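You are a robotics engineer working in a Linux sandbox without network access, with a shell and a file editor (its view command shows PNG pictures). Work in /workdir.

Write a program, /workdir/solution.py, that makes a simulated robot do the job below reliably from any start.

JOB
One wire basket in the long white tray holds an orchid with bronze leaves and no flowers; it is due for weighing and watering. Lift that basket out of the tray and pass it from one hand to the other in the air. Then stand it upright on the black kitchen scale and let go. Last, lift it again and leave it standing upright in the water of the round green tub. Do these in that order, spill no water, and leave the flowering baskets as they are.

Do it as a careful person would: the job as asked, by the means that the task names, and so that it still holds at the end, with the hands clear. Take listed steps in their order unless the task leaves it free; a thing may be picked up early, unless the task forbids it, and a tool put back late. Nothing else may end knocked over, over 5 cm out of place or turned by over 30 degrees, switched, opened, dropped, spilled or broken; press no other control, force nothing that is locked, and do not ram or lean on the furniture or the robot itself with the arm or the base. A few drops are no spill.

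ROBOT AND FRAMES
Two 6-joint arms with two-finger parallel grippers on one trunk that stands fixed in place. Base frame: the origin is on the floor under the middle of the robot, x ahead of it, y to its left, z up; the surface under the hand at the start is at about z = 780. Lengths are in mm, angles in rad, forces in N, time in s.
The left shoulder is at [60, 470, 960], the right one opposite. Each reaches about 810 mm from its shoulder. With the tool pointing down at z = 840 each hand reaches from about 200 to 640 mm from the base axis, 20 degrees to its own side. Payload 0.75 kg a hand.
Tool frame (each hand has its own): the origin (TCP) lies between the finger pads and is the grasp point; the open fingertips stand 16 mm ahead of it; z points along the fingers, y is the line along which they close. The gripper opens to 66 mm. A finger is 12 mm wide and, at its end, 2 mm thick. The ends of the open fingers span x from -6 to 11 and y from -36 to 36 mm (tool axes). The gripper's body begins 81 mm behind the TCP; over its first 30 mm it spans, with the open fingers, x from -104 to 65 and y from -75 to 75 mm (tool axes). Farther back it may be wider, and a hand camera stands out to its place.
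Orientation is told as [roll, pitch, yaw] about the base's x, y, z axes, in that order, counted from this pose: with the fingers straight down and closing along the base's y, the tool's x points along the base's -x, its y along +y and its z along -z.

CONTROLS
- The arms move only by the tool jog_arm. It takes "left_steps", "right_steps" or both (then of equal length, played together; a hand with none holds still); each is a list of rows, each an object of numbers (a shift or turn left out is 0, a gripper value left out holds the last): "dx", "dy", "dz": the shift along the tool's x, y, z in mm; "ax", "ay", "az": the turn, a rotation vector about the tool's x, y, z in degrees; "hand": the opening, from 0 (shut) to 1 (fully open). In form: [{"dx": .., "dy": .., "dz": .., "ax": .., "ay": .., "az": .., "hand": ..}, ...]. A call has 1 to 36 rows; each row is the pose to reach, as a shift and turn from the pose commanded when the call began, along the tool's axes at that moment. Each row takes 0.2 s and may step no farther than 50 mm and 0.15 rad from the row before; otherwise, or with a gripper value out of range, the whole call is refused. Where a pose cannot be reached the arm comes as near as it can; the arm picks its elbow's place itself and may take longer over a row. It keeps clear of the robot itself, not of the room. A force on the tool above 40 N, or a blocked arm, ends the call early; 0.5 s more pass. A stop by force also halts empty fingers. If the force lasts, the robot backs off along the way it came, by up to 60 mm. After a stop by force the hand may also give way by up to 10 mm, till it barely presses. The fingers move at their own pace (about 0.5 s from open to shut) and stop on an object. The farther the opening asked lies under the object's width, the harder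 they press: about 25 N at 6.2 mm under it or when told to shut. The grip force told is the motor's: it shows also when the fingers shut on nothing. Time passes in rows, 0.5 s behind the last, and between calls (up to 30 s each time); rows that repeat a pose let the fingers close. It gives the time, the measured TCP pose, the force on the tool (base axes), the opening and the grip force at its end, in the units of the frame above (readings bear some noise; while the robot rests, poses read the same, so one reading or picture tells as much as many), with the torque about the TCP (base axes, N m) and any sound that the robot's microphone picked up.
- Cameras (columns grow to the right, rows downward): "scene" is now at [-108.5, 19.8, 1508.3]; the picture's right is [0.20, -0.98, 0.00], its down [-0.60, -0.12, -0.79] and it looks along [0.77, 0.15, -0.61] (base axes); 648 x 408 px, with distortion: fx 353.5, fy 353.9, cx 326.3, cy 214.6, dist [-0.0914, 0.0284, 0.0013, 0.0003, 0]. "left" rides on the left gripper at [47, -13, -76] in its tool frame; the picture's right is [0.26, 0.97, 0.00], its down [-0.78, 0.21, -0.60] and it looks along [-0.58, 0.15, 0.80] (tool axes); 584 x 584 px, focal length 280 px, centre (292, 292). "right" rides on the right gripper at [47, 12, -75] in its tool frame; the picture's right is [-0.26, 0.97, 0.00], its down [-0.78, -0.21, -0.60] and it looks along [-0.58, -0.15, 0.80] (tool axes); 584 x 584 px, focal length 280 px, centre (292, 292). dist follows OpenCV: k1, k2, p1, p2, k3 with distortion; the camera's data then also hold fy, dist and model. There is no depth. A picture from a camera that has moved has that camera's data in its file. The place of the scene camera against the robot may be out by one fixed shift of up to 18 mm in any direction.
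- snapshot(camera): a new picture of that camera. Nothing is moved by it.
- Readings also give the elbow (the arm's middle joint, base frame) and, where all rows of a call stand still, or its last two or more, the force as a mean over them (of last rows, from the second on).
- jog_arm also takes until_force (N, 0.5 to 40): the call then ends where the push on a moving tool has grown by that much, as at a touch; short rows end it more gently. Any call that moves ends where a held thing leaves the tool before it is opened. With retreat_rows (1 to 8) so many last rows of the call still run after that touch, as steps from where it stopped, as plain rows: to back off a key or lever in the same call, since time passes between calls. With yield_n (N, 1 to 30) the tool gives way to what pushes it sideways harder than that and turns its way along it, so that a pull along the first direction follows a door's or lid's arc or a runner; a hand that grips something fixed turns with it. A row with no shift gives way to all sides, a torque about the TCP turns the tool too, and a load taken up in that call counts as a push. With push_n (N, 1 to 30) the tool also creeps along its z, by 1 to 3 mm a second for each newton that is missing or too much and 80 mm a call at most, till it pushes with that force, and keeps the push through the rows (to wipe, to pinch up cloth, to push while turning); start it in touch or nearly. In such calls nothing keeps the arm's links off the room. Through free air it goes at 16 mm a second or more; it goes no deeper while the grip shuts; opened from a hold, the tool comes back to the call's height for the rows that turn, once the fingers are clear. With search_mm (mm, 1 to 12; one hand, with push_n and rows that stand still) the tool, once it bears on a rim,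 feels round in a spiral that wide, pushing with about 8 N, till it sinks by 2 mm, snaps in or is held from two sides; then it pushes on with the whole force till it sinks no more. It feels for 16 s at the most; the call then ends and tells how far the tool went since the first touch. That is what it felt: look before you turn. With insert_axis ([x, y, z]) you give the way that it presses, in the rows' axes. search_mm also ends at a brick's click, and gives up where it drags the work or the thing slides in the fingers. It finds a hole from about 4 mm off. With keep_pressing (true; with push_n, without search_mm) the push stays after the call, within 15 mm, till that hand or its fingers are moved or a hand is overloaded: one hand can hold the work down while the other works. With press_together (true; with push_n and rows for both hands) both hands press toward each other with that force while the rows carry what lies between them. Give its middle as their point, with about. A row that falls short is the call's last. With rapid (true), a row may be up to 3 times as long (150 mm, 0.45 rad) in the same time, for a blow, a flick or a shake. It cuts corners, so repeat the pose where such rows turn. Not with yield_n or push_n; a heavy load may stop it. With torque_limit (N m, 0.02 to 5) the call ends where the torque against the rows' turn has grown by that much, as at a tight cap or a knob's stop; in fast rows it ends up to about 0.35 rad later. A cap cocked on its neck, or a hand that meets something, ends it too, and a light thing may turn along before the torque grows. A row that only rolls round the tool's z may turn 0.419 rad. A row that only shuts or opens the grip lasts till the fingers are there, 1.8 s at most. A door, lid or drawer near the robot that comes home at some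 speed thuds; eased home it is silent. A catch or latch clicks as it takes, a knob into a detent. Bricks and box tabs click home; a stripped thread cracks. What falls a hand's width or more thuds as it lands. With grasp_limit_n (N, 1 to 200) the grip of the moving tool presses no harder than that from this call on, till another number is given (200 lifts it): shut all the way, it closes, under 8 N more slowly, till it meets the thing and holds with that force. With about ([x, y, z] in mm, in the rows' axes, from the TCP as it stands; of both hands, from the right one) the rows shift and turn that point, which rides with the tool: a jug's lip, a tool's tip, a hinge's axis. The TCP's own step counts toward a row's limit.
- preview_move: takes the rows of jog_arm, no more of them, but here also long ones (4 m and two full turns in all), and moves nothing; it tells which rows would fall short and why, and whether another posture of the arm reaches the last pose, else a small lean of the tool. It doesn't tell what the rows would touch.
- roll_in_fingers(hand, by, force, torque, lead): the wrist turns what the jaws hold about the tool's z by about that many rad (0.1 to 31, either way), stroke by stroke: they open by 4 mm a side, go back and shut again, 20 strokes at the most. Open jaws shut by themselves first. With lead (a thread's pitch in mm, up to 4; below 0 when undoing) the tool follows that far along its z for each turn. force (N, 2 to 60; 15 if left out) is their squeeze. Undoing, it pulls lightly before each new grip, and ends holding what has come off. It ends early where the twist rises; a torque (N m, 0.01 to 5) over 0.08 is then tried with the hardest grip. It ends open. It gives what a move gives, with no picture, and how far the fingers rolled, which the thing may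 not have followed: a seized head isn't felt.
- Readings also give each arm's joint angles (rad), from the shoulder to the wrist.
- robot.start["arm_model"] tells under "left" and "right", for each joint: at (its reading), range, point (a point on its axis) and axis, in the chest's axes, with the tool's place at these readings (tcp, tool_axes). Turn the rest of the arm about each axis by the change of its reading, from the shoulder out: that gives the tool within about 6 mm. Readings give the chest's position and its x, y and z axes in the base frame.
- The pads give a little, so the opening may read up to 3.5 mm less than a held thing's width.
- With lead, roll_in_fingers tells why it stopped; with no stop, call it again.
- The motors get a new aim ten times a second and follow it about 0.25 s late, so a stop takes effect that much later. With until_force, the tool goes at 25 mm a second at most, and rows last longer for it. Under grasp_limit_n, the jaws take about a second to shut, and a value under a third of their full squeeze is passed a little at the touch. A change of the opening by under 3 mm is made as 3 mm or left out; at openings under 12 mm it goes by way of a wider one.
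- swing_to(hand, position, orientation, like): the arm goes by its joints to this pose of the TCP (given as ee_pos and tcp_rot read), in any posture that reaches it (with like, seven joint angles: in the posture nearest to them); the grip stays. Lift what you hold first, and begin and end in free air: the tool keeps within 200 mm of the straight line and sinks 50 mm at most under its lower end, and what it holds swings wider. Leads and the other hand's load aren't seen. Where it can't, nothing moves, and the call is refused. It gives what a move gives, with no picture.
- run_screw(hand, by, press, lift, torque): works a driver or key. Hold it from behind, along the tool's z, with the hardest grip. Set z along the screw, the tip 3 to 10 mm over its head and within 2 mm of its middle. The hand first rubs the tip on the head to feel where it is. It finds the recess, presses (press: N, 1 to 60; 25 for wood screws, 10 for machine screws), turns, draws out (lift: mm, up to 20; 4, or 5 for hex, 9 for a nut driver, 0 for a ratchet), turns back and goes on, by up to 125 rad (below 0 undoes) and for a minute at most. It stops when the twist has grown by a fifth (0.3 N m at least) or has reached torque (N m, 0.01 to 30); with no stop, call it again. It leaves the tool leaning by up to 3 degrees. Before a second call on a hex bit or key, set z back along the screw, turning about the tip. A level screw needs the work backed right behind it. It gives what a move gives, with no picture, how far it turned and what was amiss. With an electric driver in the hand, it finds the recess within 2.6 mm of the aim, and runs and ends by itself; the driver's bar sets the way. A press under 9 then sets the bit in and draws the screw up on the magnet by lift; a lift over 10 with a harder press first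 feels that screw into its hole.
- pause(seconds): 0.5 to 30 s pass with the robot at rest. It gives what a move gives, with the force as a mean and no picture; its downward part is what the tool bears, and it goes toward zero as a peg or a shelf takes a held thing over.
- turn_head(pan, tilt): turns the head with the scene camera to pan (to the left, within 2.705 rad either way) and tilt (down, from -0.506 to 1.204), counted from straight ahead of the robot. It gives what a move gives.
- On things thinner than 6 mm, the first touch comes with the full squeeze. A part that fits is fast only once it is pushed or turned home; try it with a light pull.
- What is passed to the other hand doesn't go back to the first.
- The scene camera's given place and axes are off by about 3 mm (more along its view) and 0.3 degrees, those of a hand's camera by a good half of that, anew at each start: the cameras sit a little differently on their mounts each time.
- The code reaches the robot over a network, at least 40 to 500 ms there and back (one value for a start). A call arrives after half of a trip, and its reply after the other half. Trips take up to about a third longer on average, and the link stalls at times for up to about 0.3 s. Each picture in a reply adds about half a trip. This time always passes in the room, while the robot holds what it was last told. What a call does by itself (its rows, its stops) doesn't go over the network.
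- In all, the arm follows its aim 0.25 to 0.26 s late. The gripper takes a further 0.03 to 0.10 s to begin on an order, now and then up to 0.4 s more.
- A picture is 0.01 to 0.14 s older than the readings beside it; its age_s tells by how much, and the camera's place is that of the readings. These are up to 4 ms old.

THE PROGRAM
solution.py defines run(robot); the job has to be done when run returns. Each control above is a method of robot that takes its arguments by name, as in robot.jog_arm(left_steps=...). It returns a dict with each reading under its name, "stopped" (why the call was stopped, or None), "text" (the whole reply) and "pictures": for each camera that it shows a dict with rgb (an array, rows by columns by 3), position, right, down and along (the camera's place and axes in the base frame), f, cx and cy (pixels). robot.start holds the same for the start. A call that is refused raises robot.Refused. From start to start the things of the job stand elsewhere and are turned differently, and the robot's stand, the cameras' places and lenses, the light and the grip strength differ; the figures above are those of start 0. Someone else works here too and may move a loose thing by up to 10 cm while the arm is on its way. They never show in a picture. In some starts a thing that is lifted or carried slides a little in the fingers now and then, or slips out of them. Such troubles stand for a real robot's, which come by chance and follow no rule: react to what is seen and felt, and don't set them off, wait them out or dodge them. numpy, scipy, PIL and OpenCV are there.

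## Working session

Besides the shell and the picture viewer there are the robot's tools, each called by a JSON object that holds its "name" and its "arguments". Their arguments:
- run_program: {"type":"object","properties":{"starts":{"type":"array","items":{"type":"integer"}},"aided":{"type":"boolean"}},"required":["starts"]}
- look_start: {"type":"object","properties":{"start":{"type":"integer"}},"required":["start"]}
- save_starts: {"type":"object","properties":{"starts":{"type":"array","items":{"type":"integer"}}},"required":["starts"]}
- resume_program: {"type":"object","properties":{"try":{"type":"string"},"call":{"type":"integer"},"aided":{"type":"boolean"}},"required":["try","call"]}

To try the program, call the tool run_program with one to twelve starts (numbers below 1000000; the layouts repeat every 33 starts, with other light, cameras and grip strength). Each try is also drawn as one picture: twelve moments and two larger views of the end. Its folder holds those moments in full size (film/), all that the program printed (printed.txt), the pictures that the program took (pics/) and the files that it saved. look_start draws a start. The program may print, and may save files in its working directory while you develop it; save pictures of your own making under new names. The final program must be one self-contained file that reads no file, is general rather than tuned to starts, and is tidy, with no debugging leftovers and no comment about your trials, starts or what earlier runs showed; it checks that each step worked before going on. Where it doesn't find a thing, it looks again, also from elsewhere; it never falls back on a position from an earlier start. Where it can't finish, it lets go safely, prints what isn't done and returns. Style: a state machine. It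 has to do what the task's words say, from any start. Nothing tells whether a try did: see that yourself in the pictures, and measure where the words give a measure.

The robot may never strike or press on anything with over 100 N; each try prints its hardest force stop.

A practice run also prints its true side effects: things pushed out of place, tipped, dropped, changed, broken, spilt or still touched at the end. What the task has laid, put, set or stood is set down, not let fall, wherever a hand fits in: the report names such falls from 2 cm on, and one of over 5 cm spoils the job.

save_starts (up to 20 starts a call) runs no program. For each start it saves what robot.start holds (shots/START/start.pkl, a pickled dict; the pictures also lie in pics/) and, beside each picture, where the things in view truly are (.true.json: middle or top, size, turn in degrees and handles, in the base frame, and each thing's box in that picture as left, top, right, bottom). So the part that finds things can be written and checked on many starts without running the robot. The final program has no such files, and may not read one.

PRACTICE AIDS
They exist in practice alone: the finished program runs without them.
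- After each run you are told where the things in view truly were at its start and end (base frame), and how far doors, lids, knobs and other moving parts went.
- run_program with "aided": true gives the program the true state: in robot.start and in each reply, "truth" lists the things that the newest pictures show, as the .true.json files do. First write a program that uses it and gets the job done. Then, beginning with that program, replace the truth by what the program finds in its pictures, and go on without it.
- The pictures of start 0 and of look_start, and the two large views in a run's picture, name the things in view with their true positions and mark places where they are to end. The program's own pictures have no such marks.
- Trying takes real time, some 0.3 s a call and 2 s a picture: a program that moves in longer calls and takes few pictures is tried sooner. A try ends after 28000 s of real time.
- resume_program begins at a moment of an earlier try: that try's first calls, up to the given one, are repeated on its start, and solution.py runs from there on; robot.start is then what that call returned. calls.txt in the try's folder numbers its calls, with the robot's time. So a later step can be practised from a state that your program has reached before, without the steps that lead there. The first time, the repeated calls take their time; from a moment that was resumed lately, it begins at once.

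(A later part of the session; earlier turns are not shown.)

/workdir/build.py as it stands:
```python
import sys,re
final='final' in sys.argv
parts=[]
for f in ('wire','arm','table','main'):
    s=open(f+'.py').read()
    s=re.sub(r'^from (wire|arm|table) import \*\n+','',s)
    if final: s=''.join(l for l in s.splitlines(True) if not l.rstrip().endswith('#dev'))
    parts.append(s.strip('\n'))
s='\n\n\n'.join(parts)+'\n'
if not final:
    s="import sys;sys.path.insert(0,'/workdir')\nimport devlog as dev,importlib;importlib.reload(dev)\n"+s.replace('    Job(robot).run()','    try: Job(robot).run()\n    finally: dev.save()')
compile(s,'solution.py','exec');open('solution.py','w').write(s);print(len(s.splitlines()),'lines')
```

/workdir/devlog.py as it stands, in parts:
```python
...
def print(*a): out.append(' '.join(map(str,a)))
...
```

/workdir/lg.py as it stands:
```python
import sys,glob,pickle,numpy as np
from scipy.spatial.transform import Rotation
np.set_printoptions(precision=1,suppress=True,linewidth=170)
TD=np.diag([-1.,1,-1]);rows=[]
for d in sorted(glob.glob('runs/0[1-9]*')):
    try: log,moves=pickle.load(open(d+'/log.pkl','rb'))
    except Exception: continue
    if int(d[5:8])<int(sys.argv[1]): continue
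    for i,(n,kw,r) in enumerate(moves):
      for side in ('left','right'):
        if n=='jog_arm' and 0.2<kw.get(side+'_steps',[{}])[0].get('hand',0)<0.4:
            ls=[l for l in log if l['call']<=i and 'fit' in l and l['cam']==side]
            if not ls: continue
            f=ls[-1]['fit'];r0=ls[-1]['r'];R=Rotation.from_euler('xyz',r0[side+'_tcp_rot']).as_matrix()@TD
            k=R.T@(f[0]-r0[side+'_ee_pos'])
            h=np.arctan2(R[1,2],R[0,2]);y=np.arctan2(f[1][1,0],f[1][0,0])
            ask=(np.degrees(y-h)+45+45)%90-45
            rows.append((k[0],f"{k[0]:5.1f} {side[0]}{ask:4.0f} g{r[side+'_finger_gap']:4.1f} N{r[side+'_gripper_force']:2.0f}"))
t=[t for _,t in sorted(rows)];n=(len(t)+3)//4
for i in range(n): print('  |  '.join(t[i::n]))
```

{"name": "run_program", "arguments": {"starts": [32,65,98,119,120,127], "aided": true}}

```text
start 32: the program ran to its end; ended at 196 s after 124 calls; force stops 0; side effects: none; picture: runs/036_start32/film.png
truly, at the start (base frame, mm): bronze wing basket middle [751.0, 296.0, 914.0], turned 47.0 degrees; kitchen scale pan top [378.0, 20.0, 798.0], turned -90.0 degrees; soak tub top [480.0, -200.0, 784.0], turned -90.0 degrees; kitchen scale tare button middle [274.0, -35.0, 799.0], slid to -0.0 (shut 0.0, open 2.0); kitchen scale middle [360.0, 20.0, 789.0], turned -90.0 degrees; soaking tub middle [480.0, -200.0, 831.0], turned -90.0 degrees; feed meter middle [530.0, 86.0, 788.0], turned -90.0 degrees; long orchid leaf middle [657.0, -294.0, 927.0], turned to -0.0 degrees (shut -60.0, open 70.0); long orchid leaf middle [689.0, -261.0, 938.0], turned to 0.0 degrees (shut -60.0, open 70.0); long orchid leaf middle [747.0, -189.0, 1049.0], turned to -0.0 degrees (shut -60.0, open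 70.0); long orchid leaf middle [708.0, -280.0, 945.0], turned to 0.0 degrees (shut -60.0, open 70.0); long orchid leaf middle [725.0, -246.0, 938.0], turned to 0.0 degrees (shut -60.0, open 70.0); lava stone middle [668.0, 667.0, 829.0], turned -105.0 degrees; long orchid leaf middle [726.0, -289.0, 943.0], turned to 0.1 degrees (shut -60.0, open 70.0); lava stone middle [670.0, 640.0, 829.0], turned 85.0 degrees; rose skirt label middle [710.0, 621.0, 930.0], turned to -0.0 degrees (shut -35.0, open 50.0)
truly, at the end (base frame, mm): bronze wing basket middle [469.0, -207.0, 913.0], turned 45.0 degrees; kitchen scale pan top [378.0, 20.0, 798.0], turned -90.0 degrees; soak tub top [480.0, -200.0, 784.0], turned -90.0 degrees; bronze wing label middle [475.0, -200.0, 927.0], turned to -2.8 degrees (shut -35.0, open 50.0); long orchid leaf middle [657.0, -294.0, 927.0], turned to -0.0 degrees (shut -60.0, open 70.0); bronze wing orchid middle [472.0, -206.0, 848.0], turned 45.0 degrees; soaking tub middle [480.0, -200.0, 831.0], turned -90.0 degrees; long orchid leaf middle [689.0, -261.0, 938.0], turned to 0.0 degrees (shut -60.0, open 70.0); long orchid leaf middle [708.0, -280.0, 945.0], turned to 0.0 degrees (shut -60.0, open 70.0); long orchid leaf middle [747.0, -189.0, 1049.0], turned to -0.0 degrees (shut -60.0, open 70.0); long orchid leaf middle [726.0, -289.0, 943.0], turned to 0.1 degrees (shut -60.0, open 70.0); long orchid leaf middle [725.0, -246.0, 938.0], turned to 0.0 degrees (shut -60.0, open 70.0); spiral notebook middle [380.0, -496.0, 787.0], turned -90.0 degrees; long orchid leaf middle [779.0, -200.0, 1000.0], turned to 0.0 degrees (shut -60.0, open 70.0); long orchid leaf middle [783.0, -179.0, 1003.0], turned to 0.0 degrees (shut -60.0, open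 70.0); long orchid leaf middle [816.0, -237.0, 1083.0], turned to -0.0 degrees (shut -60.0, open 70.0)
truly, parts that move: kitchen scale tare button slides from 0 (shut) to 2 (open) mm: -0 at the start, -0 to -0 on the way, -0 at the end; long orchid leaf turns from -60 (shut) to 70 (open) degrees: -0 at the start, -0 to -0 on the way, -0 at the end; long orchid leaf turns from -60 (shut) to 70 (open) degrees: 0 at the start, 0 to 0 on the way, 0 at the end; long orchid leaf turns from -60 (shut) to 70 (open) degrees: -0 at the start, -0 to -0 on the way, -0 at the end; long orchid leaf turns from -60 (shut) to 70 (open) degrees: 0 at the start, 0 to 0 on the way, 0 at the end; long orchid leaf turns from -60 (shut) to 70 (open) degrees: 0 at the start, 0 to 0 on the way, 0 at the end; long orchid leaf turns from -60 (shut) to 70 (open) degrees: 0.1 at the start, 0.1 to 0.1 on the way, 0.1 at the end; rose skirt label turns from -35 (shut) to 50 (open) degrees: -0 at the start, -0 to -0 on the way, -0 at the end
The basket has been passed, weighed and stands in the tub.

start 65: the program ran to its end; ended at 234 s after 121 calls; force stops 0; side effects: none; picture: runs/036_start65/film.png
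truly, at the start (base frame, mm): bronze wing basket middle [751.0, 296.0, 914.0], turned 47.0 degrees; kitchen scale pan top [378.0, 20.0, 798.0], turned -90.0 degrees; soak tub top [480.0, -200.0, 784.0], turned -90.0 degrees; kitchen scale tare button middle [274.0, -35.0, 799.0], slid to -0.0 (shut 0.0, open 2.0); kitchen scale middle [360.0, 20.0, 789.0], turned -90.0 degrees; soaking tub middle [480.0, -200.0, 831.0], turned -90.0 degrees; lava stone middle [668.0, 667.0, 829.0], turned -105.0 degrees; lava stone middle [670.0, 640.0, 829.0], turned 85.0 degrees; lava stone middle [665.0, 614.0, 827.0], turned -79.0 degrees; rose skirt label middle [710.0, 621.0, 930.0], turned to -0.0 degrees (shut -35.0, open 50.0); feed meter middle [530.0, 86.0, 788.0], turned -90.0 degrees; lava stone middle [697.0, 673.0, 829.0], turned 56.0 degrees; rose skirt basket middle [698.0, 642.0, 914.0], turned -87.0 degrees
truly, at the end (base frame, mm): bronze wing basket middle [471.0, -208.0, 913.0], turned 44.0 degrees; kitchen scale pan top [378.0, 20.0, 798.0], turned -90.0 degrees; soak tub top [480.0, -200.0, 784.0], turned -90.0 degrees; bronze wing label middle [476.0, -199.0, 927.0], turned to -0.5 degrees (shut -35.0, open 50.0); long orchid leaf middle [657.0, -294.0, 927.0], turned to -0.0 degrees (shut -60.0, open 70.0); bronze wing orchid middle [474.0, -206.0, 848.0], turned 45.0 degrees; soaking tub middle [480.0, -200.0, 831.0], turned -90.0 degrees; long orchid leaf middle [689.0, -261.0, 938.0], turned to 0.0 degrees (shut -60.0, open 70.0); long orchid leaf middle [708.0, -280.0, 945.0], turned to 0.0 degrees (shut -60.0, open 70.0); long orchid leaf middle [747.0, -189.0, 1049.0], turned to -0.0 degrees (shut -60.0, open 70.0); long orchid leaf middle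 [726.0, -289.0, 943.0], turned to 0.1 degrees (shut -60.0, open 70.0); plant mister trigger middle [565.0, -596.0, 960.0], turned to -0.0 degrees (shut 0.0, open 20.0); long orchid leaf middle [725.0, -246.0, 938.0], turned to 0.0 degrees (shut -60.0, open 70.0); spiral notebook middle [380.0, -496.0, 787.0], turned -90.0 degrees; long orchid leaf middle [779.0, -200.0, 1000.0], turned to 0.0 degrees (shut -60.0, open 70.0); long orchid leaf middle [783.0, -179.0, 1003.0], turned to 0.0 degrees (shut -60.0, open 70.0)
truly, parts that move: kitchen scale tare button slides from 0 (shut) to 2 (open) mm: -0 at the start, -0 to -0 on the way, -0 at the end; rose skirt label turns from -35 (shut) to 50 (open) degrees: -0 at the start, -0 to -0 on the way, -0 at the end; long orchid leaf turns from -60 (shut) to 70 (open) degrees: -0 at the start, -0 to -0 on the way, -0 at the end; long orchid leaf turns from -60 (shut) to 70 (open) degrees: 0 at the start, 0 to 0 on the way, 0 at the end; long orchid leaf turns from -60 (shut) to 70 (open) degrees: 0 at the start, 0 to 0 on the way, 0 at the end; long orchid leaf turns from -60 (shut) to 70 (open) degrees: 0.1 at the start, 0.1 to 0.1 on the way, 0.1 at the end; long orchid leaf turns from -60 (shut) to 70 (open) degrees: -0 at the start, -0 to -0 on the way, -0 at the end; long orchid leaf turns from -60 (shut) to 70 (open) degrees: 0 at the start, 0 to 0 on the way, 0 at the end
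The basket has been passed, weighed and stands in the tub.

start 98: the program ran to its end; ended at 203 s after 121 calls; force stops 0; side effects: none; picture: runs/036_start98/film.png
truly, at the start (base frame, mm): bronze wing basket middle [751.0, 296.0, 914.0], turned 47.0 degrees; kitchen scale pan top [378.0, 20.0, 798.0], turned -90.0 degrees; soak tub top [480.0, -200.0, 784.0], turned -90.0 degrees; kitchen scale tare button middle [274.0, -35.0, 799.0], slid to -0.0 (shut 0.0, open 2.0); soaking tub middle [480.0, -200.0, 831.0], turned -90.0 degrees; kitchen scale middle [360.0, 20.0, 789.0], turned -90.0 degrees; long orchid leaf middle [657.0, -294.0, 927.0], turned to -0.0 degrees (shut -60.0, open 70.0); feed meter middle [530.0, 86.0, 788.0], turned -90.0 degrees; long orchid leaf middle [689.0, -261.0, 938.0], turned to 0.0 degrees (shut -60.0, open 70.0); long orchid leaf middle [708.0, -280.0, 945.0], turned to 0.0 degrees (shut -60.0, open 70.0); long orchid leaf middle [725.0, -246.0, 938.0], turned to 0.0 degrees (shut -60.0, open 70.0); long orchid leaf middle [747.0, -189.0, 1049.0], turned to -0.0 degrees (shut -60.0, open 70.0); spiral notebook middle [380.0, -496.0, 787.0], turned -90.0 degrees; long orchid leaf middle [726.0, -289.0, 943.0], turned to 0.1 degrees (shut -60.0, open 70.0); lava stone middle [668.0, 667.0, 829.0], turned -105.0 degrees; rose skirt label middle [710.0, 621.0, 930.0], turned to -0.0 degrees (shut -35.0, open 50.0)
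truly, at the end (base frame, mm): bronze wing basket middle [469.0, -207.0, 913.0], turned 47.0 degrees; kitchen scale pan top [378.0, 20.0, 798.0], turned -90.0 degrees; soak tub top [480.0, -200.0, 784.0], turned -90.0 degrees; bronze wing label middle [475.0, -201.0, 927.0], turned to -3.5 degrees (shut -35.0, open 50.0); long orchid leaf middle [657.0, -294.0, 927.0], turned to -0.0 degrees (shut -60.0, open 70.0); bronze wing orchid middle [472.0, -204.0, 848.0], turned 49.0 degrees; soaking tub middle [480.0, -200.0, 831.0], turned -90.0 degrees; long orchid leaf middle [689.0, -261.0, 938.0], turned to 0.0 degrees (shut -60.0, open 70.0); long orchid leaf middle [708.0, -280.0, 945.0], turned to 0.0 degrees (shut -60.0, open 70.0); long orchid leaf middle [747.0, -189.0, 1049.0], turned to -0.0 degrees (shut -60.0, open 70.0); plant mister trigger middle [565.0, -596.0, 960.0], turned to -0.0 degrees (shut 0.0, open 20.0); long orchid leaf middle [726.0, -289.0, 943.0], turned to 0.1 degrees (shut -60.0, open 70.0); long orchid leaf middle [725.0, -246.0, 938.0], turned to 0.0 degrees (shut -60.0, open 70.0); spiral notebook middle [380.0, -496.0, 787.0], turned -90.0 degrees; long orchid leaf middle [779.0, -200.0, 1000.0], turned to 0.0 degrees (shut -60.0, open 70.0); long orchid leaf middle [783.0, -179.0, 1003.0], turned to 0.0 degrees (shut -60.0, open 70.0)
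truly, parts that move: kitchen scale tare button slides from 0 (shut) to 2 (open) mm: -0 at the start, -0 to -0 on the way, -0 at the end; long orchid leaf turns from -60 (shut) to 70 (open) degrees: -0 at the start, -0 to -0 on the way, -0 at the end; long orchid leaf turns from -60 (shut) to 70 (open) degrees: 0 at the start, 0 to 0 on the way, 0 at the end; long orchid leaf turns from -60 (shut) to 70 (open) degrees: 0 at the start, 0 to 0 on the way, 0 at the end; long orchid leaf turns from -60 (shut) to 70 (open) degrees: 0 at the start, 0 to 0 on the way, 0 at the end; long orchid leaf turns from -60 (shut) to 70 (open) degrees: -0 at the start, -0 to -0 on the way, -0 at the end; long orchid leaf turns from -60 (shut) to 70 (open) degrees: 0.1 at the start, 0.1 to 0.1 on the way, 0.1 at the end; rose skirt label turns from -35 (shut) to 50 (open) degrees: -0 at the start, -0 to -0 on the way, -0 at the end
The basket has been passed, weighed and stands in the tub.

start 119: the program ran to its end; ended at 238 s after 129 calls; force stops 0; side effects: none; picture: runs/036_start119/film.png
truly, at the start (base frame, mm): bronze wing basket middle [777.0, 342.0, 914.0], turned 118.0 degrees; kitchen scale pan top [478.0, 20.0, 798.0], turned -90.0 degrees; kitchen scale tare button middle [374.0, -35.0, 799.0], slid to -0.0 (shut 0.0, open 2.0); kitchen scale middle [460.0, 20.0, 789.0], turned -90.0 degrees; soaking tub middle [580.0, -200.0, 831.0], turned -90.0 degrees; feed meter key middle [630.0, 24.0, 797.0], slid to -0.0 (shut 0.0, open 2.0)
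truly, at the end (base frame, mm): bronze wing basket middle [575.0, -192.0, 913.0], turned 35.0 degrees; kitchen scale pan top [478.0, 20.0, 798.0], turned -90.0 degrees; bronze wing label middle [582.0, -186.0, 927.0], turned to -2.5 degrees (shut -35.0, open 50.0); soaking tub middle [580.0, -200.0, 831.0], turned -90.0 degrees; bronze wing orchid middle [574.0, -192.0, 851.0], turned 36.0 degrees; long orchid leaf middle [757.0, -294.0, 927.0], turned to -0.0 degrees (shut -60.0, open 70.0); long orchid leaf middle [789.0, -261.0, 938.0], turned to 0.0 degrees (shut -60.0, open 70.0); long orchid leaf middle [808.0, -280.0, 945.0], turned to 0.0 degrees (shut -60.0, open 70.0); long orchid leaf middle [847.0, -189.0, 1049.0], turned to -0.0 degrees (shut -60.0, open 70.0); long orchid leaf middle [826.0, -289.0, 943.0], turned to 0.1 degrees (shut -60.0, open 70.0); long orchid leaf middle [825.0, -246.0, 938.0], turned to 0.0 degrees (shut -60.0, open 70.0); spiral notebook middle [480.0, -496.0, 787.0], turned -90.0 degrees; long orchid leaf middle [879.0, -200.0, 1000.0], turned to 0.0 degrees (shut -60.0, open 70.0); kitchen scale tare button middle [374.0, -35.0, 799.0], slid to -0.0 (shut 0.0, open 2.0); long orchid leaf middle [883.0, -179.0, 1003.0], turned to 0.0 degrees (shut -60.0, open 70.0); long orchid leaf middle [916.0, -237.0, 1083.0], turned to -0.0 degrees (shut -60.0, open 70.0)
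truly, parts that move: kitchen scale tare button slides from 0 (shut) to 2 (open) mm: -0 at the start, -0 to -0 on the way, -0 at the end; feed meter key slides from 0 (shut) to 2 (open) mm: -0 at the start, -0 to -0 on the way, -0 at the end; long orchid leaf turns from -60 (shut) to 70 (open) degrees: -0 at the start, -0 to -0 on the way, -0 at the end; long orchid leaf turns from -60 (shut) to 70 (open) degrees: 0 at the start, 0 to 0 on the way, 0 at the end; long orchid leaf turns from -60 (shut) to 70 (open) degrees: 0 at the start, 0 to 0 on the way, 0 at the end; plant mister trigger turns from 0 (shut) to 20 (open) degrees: -0 at the start, -0 to -0 on the way, -0 at the end; long orchid leaf turns from -60 (shut) to 70 (open) degrees: 0.1 at the start, 0.1 to 0.1 on the way, 0.1 at the end; long orchid leaf turns from -60 (shut) to 70 (open) degrees: -0 at the start, -0 to -0 on the way, -0 at the end
The basket has been passed, weighed and stands in the tub.

start 120: the program ran to its end; ended at 247 s after 115 calls; force stops 0; side effects: none; picture: runs/036_start120/film.png
truly, at the start (base frame, mm): bronze wing basket middle [780.0, 346.0, 914.0], turned 61.0 degrees; kitchen scale pan top [428.0, 70.0, 798.0], turned -90.0 degrees; soak tub top [530.0, -150.0, 784.0], turned -90.0 degrees; kitchen scale tare button middle [324.0, 15.0, 799.0], slid to -0.0 (shut 0.0, open 2.0); kitchen scale middle [410.0, 70.0, 789.0], turned -90.0 degrees; soaking tub middle [530.0, -150.0, 831.0], turned -90.0 degrees
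truly, at the end (base frame, mm): bronze wing basket middle [514.0, -158.0, 913.0], turned 42.0 degrees; kitchen scale pan top [428.0, 70.0, 798.0], turned -90.0 degrees; soak tub top [530.0, -150.0, 784.0], turned -90.0 degrees; bronze wing label middle [521.0, -152.0, 927.0], turned to -3.1 degrees (shut -35.0, open 50.0); long orchid leaf middle [707.0, -244.0, 927.0], turned to -0.0 degrees (shut -60.0, open 70.0); bronze wing orchid middle [517.0, -156.0, 848.0], turned 42.0 degrees; soaking tub middle [530.0, -150.0, 831.0], turned -90.0 degrees; long orchid leaf middle [739.0, -211.0, 938.0], turned to 0.0 degrees (shut -60.0, open 70.0); long orchid leaf middle [758.0, -230.0, 945.0], turned to 0.0 degrees (shut -60.0, open 70.0); long orchid leaf middle [797.0, -139.0, 1049.0], turned to -0.0 degrees (shut -60.0, open 70.0); long orchid leaf middle [776.0, -239.0, 943.0], turned to 0.1 degrees (shut -60.0, open 70.0); long orchid leaf middle [775.0, -196.0, 938.0], turned to 0.0 degrees (shut -60.0, open 70.0); spiral notebook middle [430.0, -447.0, 787.0], turned -90.0 degrees; long orchid leaf middle [829.0, -150.0, 1000.0], turned to 0.0 degrees (shut -60.0, open 70.0); kitchen scale middle [410.0, 70.0, 789.0], turned -90.0 degrees; long orchid leaf middle [833.0, -129.0, 1003.0], turned to 0.0 degrees (shut -60.0, open 70.0)
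truly, parts that move: kitchen scale tare button slides from 0 (shut) to 2 (open) mm: -0 at the start, -0 to -0 on the way, -0 at the end; long orchid leaf turns from -60 (shut) to 70 (open) degrees: -0 at the start, -0 to -0 on the way, -0 at the end; plant mister trigger turns from 0 (shut) to 20 (open) degrees: -0 at the start, -0 to -0 on the way, -0 at the end; long orchid leaf turns from -60 (shut) to 70 (open) degrees: 0 at the start, 0 to 0 on the way, 0 at the end; long orchid leaf turns from -60 (shut) to 70 (open) degrees: 0 at the start, 0 to 0 on the way, 0 at the end; long orchid leaf turns from -60 (shut) to 70 (open) degrees: 0.1 at the start, 0.1 to 0.1 on the way, 0.1 at the end; long orchid leaf turns from -60 (shut) to 70 (open) degrees: 0 at the start, 0 to 0 on the way, 0 at the end; long orchid leaf turns from -60 (shut) to 70 (open) degrees: -0 at the start, -0 to -0 on the way, -0 at the end
The basket has been passed, weighed and stands in the tub.

start 127: the program ran to its end; ended at 189 s after 117 calls; force stops 0; side effects: none; picture: runs/036_start127/film.png
truly, at the start (base frame, mm): bronze wing basket middle [741.0, 304.0, 914.0], turned -169.0 degrees; kitchen scale pan top [378.0, 20.0, 798.0], turned -90.0 degrees; soak tub top [480.0, -200.0, 784.0], turned -90.0 degrees; kitchen scale tare button middle [274.0, -35.0, 799.0], slid to -0.0 (shut 0.0, open 2.0); kitchen scale middle [360.0, 20.0, 789.0], turned -90.0 degrees; soaking tub middle [480.0, -200.0, 831.0], turned -90.0 degrees; lava stone middle [668.0, 667.0, 829.0], turned -105.0 degrees; feed meter key middle [530.0, 24.0, 797.0], slid to -0.0 (shut 0.0, open 2.0); lava stone middle [670.0, 640.0, 829.0], turned 85.0 degrees; lava stone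 middle [665.0, 614.0, 827.0], turned -79.0 degrees; rose skirt label middle [710.0, 621.0, 930.0], turned to -0.0 degrees (shut -35.0, open 50.0); lava stone middle [697.0, 673.0, 829.0], turned 56.0 degrees; feed meter middle [530.0, 86.0, 788.0], turned -90.0 degrees; rose skirt basket middle [698.0, 642.0, 914.0], turned -87.0 degrees; rose skirt orchid middle [674.0, 651.0, 856.0], turned -87.0 degrees; lava stone middle [699.0, 613.0, 830.0], turned 155.0 degrees
truly, at the end (base frame, mm): bronze wing basket middle [472.0, -210.0, 913.0], turned 43.0 degrees; kitchen scale pan top [378.0, 20.0, 798.0], turned -90.0 degrees; soak tub top [480.0, -200.0, 784.0], turned -90.0 degrees; bronze wing label middle [479.0, -204.0, 927.0], turned to -3.0 degrees (shut -35.0, open 50.0); bronze wing orchid middle [476.0, -208.0, 848.0], turned 42.0 degrees; soaking tub middle [480.0, -200.0, 831.0], turned -90.0 degrees; long orchid leaf middle [657.0, -294.0, 927.0], turned to -0.0 degrees (shut -60.0, open 70.0); long orchid leaf middle [689.0, -261.0, 938.0], turned to 0.0 degrees (shut -60.0, open 70.0); long orchid leaf middle [708.0, -280.0, 945.0], turned to 0.0 degrees (shut -60.0, open 70.0); long orchid leaf middle [747.0, -189.0, 1049.0], turned to -0.0 degrees (shut -60.0, open 70.0); long orchid leaf middle [726.0, -289.0, 943.0], turned to 0.1 degrees (shut -60.0, open 70.0); long orchid leaf middle [725.0, -246.0, 938.0], turned to 0.0 degrees (shut -60.0, open 70.0); spiral notebook middle [380.0, -496.0, 787.0], turned -90.0 degrees; long orchid leaf middle [779.0, -200.0, 1000.0], turned to 0.0 degrees (shut -60.0, open 70.0); kitchen scale tare button middle [274.0, -35.0, 799.0], slid to -0.0 (shut 0.0, open 2.0); long orchid leaf middle [783.0, -179.0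, 1003.0], turned to 0.0 degrees (shut -60.0, open 70.0)
truly, parts that move: kitchen scale tare button slides from 0 (shut) to 2 (open) mm: -0 at the start, -0 to -0 on the way, -0 at the end; feed meter key slides from 0 (shut) to 2 (open) mm: -0 at the start, -0 to -0 on the way, -0 at the end; rose skirt label turns from -35 (shut) to 50 (open) degrees: -0 at the start, -0 to -0 on the way, -0 at the end; long orchid leaf turns from -60 (shut) to 70 (open) degrees: -0 at the start, -0 to -0 on the way, -0 at the end; long orchid leaf turns from -60 (shut) to 70 (open) degrees: 0 at the start, 0 to 0 on the way, 0 at the end; long orchid leaf turns from -60 (shut) to 70 (open) degrees: 0 at the start, 0 to 0 on the way, 0 at the end; long orchid leaf turns from -60 (shut) to 70 (open) degrees: -0 at the start, -0 to -0 on the way, -0 at the end; long orchid leaf turns from -60 (shut) to 70 (open) degrees: 0.1 at the start, 0.1 to 0.1 on the way, 0.1 at the end
fold: stopped in row 5 (left hand): the held thing left the tool; the commanded pose is now the measured one
The basket has been passed, weighed and stands in the tub.
```

```bash
cd /workdir && cp final_v2.py solution.py; python3 gaps.py 36; python3 lg.py 36; sed -n '/== lift/,/== take/p' runs/036_start127/dev.txt | head -24 | cut -c1-200; sed -n '/== weigh/,$p' runs/036_start119/dev.txt | cut -c1-200; grep -h "off the middle" runs/036*/dev.txt; for d in runs/036*; do sed -n '/== take/,/== hand_over/p' $d/dev.txt | grep -c " R "; done
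```

```text
036_start119  Lgap 21.2 N 15 Rgap  1.7 N 30 after [1.7, 1.7] knot [31. -1. 10.] mis -15 sidetilt  -2 Lhead -53 Rhead 80
036_start120  Lgap 20.1 N  9 Rgap  2.0 N 33 after [2.0, 2.0] knot [31. -3.  6.] mis -10 sidetilt   5 Lhead -53 Rhead 80
036_start127  Lgap 18.9 N  4 Rgap  2.6 N 22 after [2.2, 2.2] knot [31.  1.  8.] mis   5 sidetilt  -4 Lhead -107 Rhead 98
036_start32   Lgap 21.0 N 12 Rgap  2.1 N 33 after [1.9, 1.9] knot [31. -4.  6.] mis -11 sidetilt   6 Lhead -53 Rhead 80
036_start65   Lgap 20.8 N  8 Rgap  3.1 N 25 after [2.2, 2.2] knot [31. -3.  8.] mis -20 sidetilt   8 Lhead -53 Rhead 80
036_start98   Lgap 20.4 N 15 Rgap  2.8 N 33 after [2.0, 2.0] knot [31. -5.  4.] mis -13 sidetilt   8 Lhead -53 Rhead 80
-19.7 l  17 g20.0 N 6  |  -16.3 l  -9 g21.4 N10  |  -15.0 r   2 g20.7 N11  |  -13.8 r   0 g20.1 N10
-16.8 r   2 g20.5 N 8  |  -16.1 l  -9 g21.4 N16  |  -14.9 r  -2 g20.6 N10  |  -13.8 r   1 g20.2 N 9
-16.5 r   1 g20.0 N10  |  -15.1 l  -9 g19.8 N10  |  -14.4 l   1 g19.7 N 9  |  -13.6 l   6 g20.0 N 6
== lift t=30 call 17 gaps 20.0 66.0 N 6.2 0.1
  flex [  0. -10.   0.   0.] [ 760.  262. 1049.] [ 49.  61. -39.] dip -10 F [ -2.   0. -12.] tau [6.7 3.7]
  flex [ 0. -8.  0.  0.] [ 770.  257. 1091.] [ 49.  52. -34.] dip -10 F [ -2.  -0. -12.] tau [6.7 3.8]
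== fold t=36 call 19 gaps 19.1 66.0 N 4.3 0.1
 [7] found scale [368.   22.5 798. ] 0.71 err [-10.    2.5]  TRUE [ 768.  288. 1101.] yaw -131 tilt 7 foot 871
 [8] found tub [ 472.5 -200.   784. ] 0.72 0.94 err [-7.5  0. ]  TRUE [ 768.  288. 1102.] yaw -131 tilt 7 foot 871
!! 23 jog_arm stopped in row 5 (left hand): the held thing left the tool; the commanded pose is now the  []
  TROUBLE stopped in row 5 (left hand): the held thing left the tool; the commanded pose is now the measured one 
== recover t=40 call 23 gaps 18.5 66.0 N 2.9 0.1
== lift t=40 call 23 gaps 18.5 66.0 N 2.9 0.1
== fold t=40 call 23 gaps 18.5 66.0 N 2.9 0.1
 [9] found scale [370.5  22.5 798. ] 0.71 err [-7.5  2.5]  TRUE [ 773.  278. 1100.] yaw -134 tilt 9 foot 868
 [10] found tub [ 472.5 -200.   784. ] 0.72 0.94 err [-7.5  0. ]  TRUE [ 773.  278. 1100.] yaw -134 tilt 9 foot 868
  flex [   0.    0.   -0. -109.] [ 510.   63. 1093.] [ 48.  52. -87.] dip -10 F [-10.   4.  -8.] tau [3.5 3. ]
 [11] L ok 0.44 9 [ 514.1   75.4 1095.3] d10 tool [ -4.5  -0.3 -12.7] yaw 111 up [1.7 5.5] head -109 gap 18.3  TRUE [ 531.   87. 1124.] yaw 114 tilt 5 foot 896
  flex [-7.  0.  0.  0.] [ 493.   70. 1164.] [ 41.  52. -87.] dip -11 F [17. -8. -7.] tau [7.  1.7]
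  flex [ 0. 12.  0.  0.] [ 485.   73. 1096.] [ 42.  65. -89.] dip -10 F [ 5. -3.  2.] tau [-0.4 -1.1]
== present t=59 call 30 gaps 18.3 66.0 N 2.3 0.0
 [12] L ok 0.50 12 [ 490.    85.8 1100.2] d8 tool [ -6.4   0.5 -12.7] yaw 112 up [-0.6 -4.6] head -109 gap 18.3  TRUE [ 507.   96. 1126.] yaw 114 tilt 5 foot 897
 [13] L ok 0.45 10 [ 438.8   50.8 1096.5] d1 tool [ -6.    1.2 -12.7] yaw 100 up [-1.3 11.4] head -109 gap 18.3  TRUE [ 457.   58. 1123.] yaw 115 tilt 6 foot 893
== take t=67 call 35 gaps 18.3 66.0 N 2.5 0.0
== lift t=141 call 79 gaps 66.0 20.7 N 0.0 11.0
== soak t=146 call 81 gaps 66.0 20.0 N 0.0 6.4
 [27] found tub [ 470. -200.  784.] 0.53 0.61 err [-10.   0.]  TRUE [ 481. -194. 1135.] yaw 88 tilt 5 foot 908
== weigh t=128 call 58 gaps 66.1 1.7 N 0.0 31.2
 [16] found rim [404.9  -5.6 859.7] 0.18 err [8.9 1.4]  TRUE [ 402.   -8. 1079.] yaw 89 tilt 3 foot 853
 [17] found scale [485.5  17.5 798. ] 0.61 err [ 7.5 -2.5]  TRUE [ 489.   14. 1083.] yaw 79 tilt 4 foot 856
  touched True at 5.4 shift [-22.5 -10.    0. ]  5 6 6 6 7 6 6 5 0 0
 [18] R ok 0.73 26 [ 484.7   18.4 1024. ] d10 tool [28.9 -2.5 19.7] yaw 79 up [ 2.1 -1.8] head 69 gap 65.8  TRUE [ 497.   21. 1021.] yaw 80 tilt 0 foot 798
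 [19] R ok 0.59 27 [ 485.5   18.4 1029.5] d6 tool [ -2.5  -4.1 122.3] yaw 80 up [ 0.5 -3.4] head 69 gap 65.8  TRUE [ 497.   21. 1021.] yaw 80 tilt 0 foot 798
 [20] found scale [488.   17.5 798. ] 0.69 err [10.  -2.5]  TRUE [ 497.   21. 1021.] yaw 80 tilt 0 foot 798
 [21] found rim [499.2  14.1 798. ] 0.23 err [10.2 -4.9]  TRUE [ 497.   21. 1021.] yaw 80 tilt 0 foot 798
== grasp t=165 call 82 gaps 66.1 65.8 N 0.2 0.0
 [22] R ok 0.86 42 [ 496.9    7.9 1027.9] d16 tool [  7.3 -13.8  89.7] yaw 79 up [-0.  -2.5] head 35 gap 65.8  TRUE [ 497.   21. 1021.] yaw 80 tilt 0 foot 798
 [23] R ok 0.87 43 [ 495.2    9.1 1026.3] d3 tool [-8.2  1.7 32.9] yaw 79 up [-0.6 -2.4] head 35 gap 65.8  TRUE [ 497.   21. 1021.] yaw 80 tilt 0 foot 798
 [24] R ok 0.69 28 [ 495.5   10.7 1026.1] d2 tool [-14.9   0.1 -11.9] yaw 78 up [-1.  -2.8] head 35 gap 65.8  TRUE [ 497.   21. 1021.] yaw 80 tilt 0 foot 798
== lift t=180 call 89 gaps 66.1 20.6 N 0.1 10.5
== soak t=184 call 91 gaps 66.1 20.3 N 0.0 9.5
 [25] found tub [ 595.  -207.5  784. ] 0.55 0.69   TRUE [ 584. -191. 1137.] yaw 80 tilt 1 foot 912
  touched True at 5.4 shift [-22.5   2.5   8.5]  4 6 6 6 5 6 6 7 5 6 6 6 6 6 7 5 4 8 5 4 2 -0
 [26] R ok 0.70 30 [ 578.2 -199.8 1012.4] d3 tool [-15.2  -2.9 -12.3] yaw 80 up [-1.7 -2.6] head 35 gap 65.5  TRUE [ 584. -190. 1007.] yaw 80 tilt 0 foot 784
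 [27] R ok 0.83 40 [ 579.8 -201.7 1017.4] d6 tool [17.7 -3.2 90.9] yaw 80 up [-0.8 -1.9] head 35 gap 65.5  TRUE [ 584. -190. 1007.] yaw 80 tilt 0 foot 784
== finish t=230 call 125 gaps 66.1 65.5 N 0.1 0.0
 [28] found tub [ 595.  -207.5  784. ] 0.60 0.54   TRUE [ 584. -190. 1007.] yaw 80 tilt 0 foot 784
 [29] found rim [ 586.  -198.3  784. ] 0.22 err [11.  -6.3]  TRUE [ 584. -190. 1007.] yaw 80 tilt 0 foot 784
  off the middle [-9.   9.2  0. ] lean 1.4 
  off the middle [-9.   9.2  0. ] lean 1.4 
  off the middle [-17.5  -6.5   0. ] lean 1.9 
  off the middle [ -7.7 -11.3   0. ] lean 1.6 
  off the middle [-11.2  -8.2   0. ] lean 1.0 
  off the middle [-11.7  -7.4   0. ] lean 0.6 
  off the middle [-11.5  -6.1   0. ] lean 1.0 
4
5
4
5
4
4
```

```bash
cd /workdir && python3 build.py final && awk 'length>120' solution.py; grep -c "dev\b" solution.py; cp solution.py final_v3.py; diff final_v2.py final_v3.py | wc -l; python3 - <<'E'
import random
random.seed(7)
lay=list(range(33));random.shuffle(lay)
s=[33*random.randrange(10,30000)+l for l in lay]
print(s[:11],s[11:22],s[22:],sep='\n')
E
```

```text
1109 lines
0
28
[53929, 239405, 50713, 602281, 928624, 144319, 313472, 453567, 156318, 584991, 127696]
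[617669, 333908, 606168, 882838, 737810, 195769, 111765, 629232, 617997, 691201, 203506]
[403014, 105677, 592617, 770369, 68237, 610601, 64780, 669701, 223026, 537117, 736085]
```

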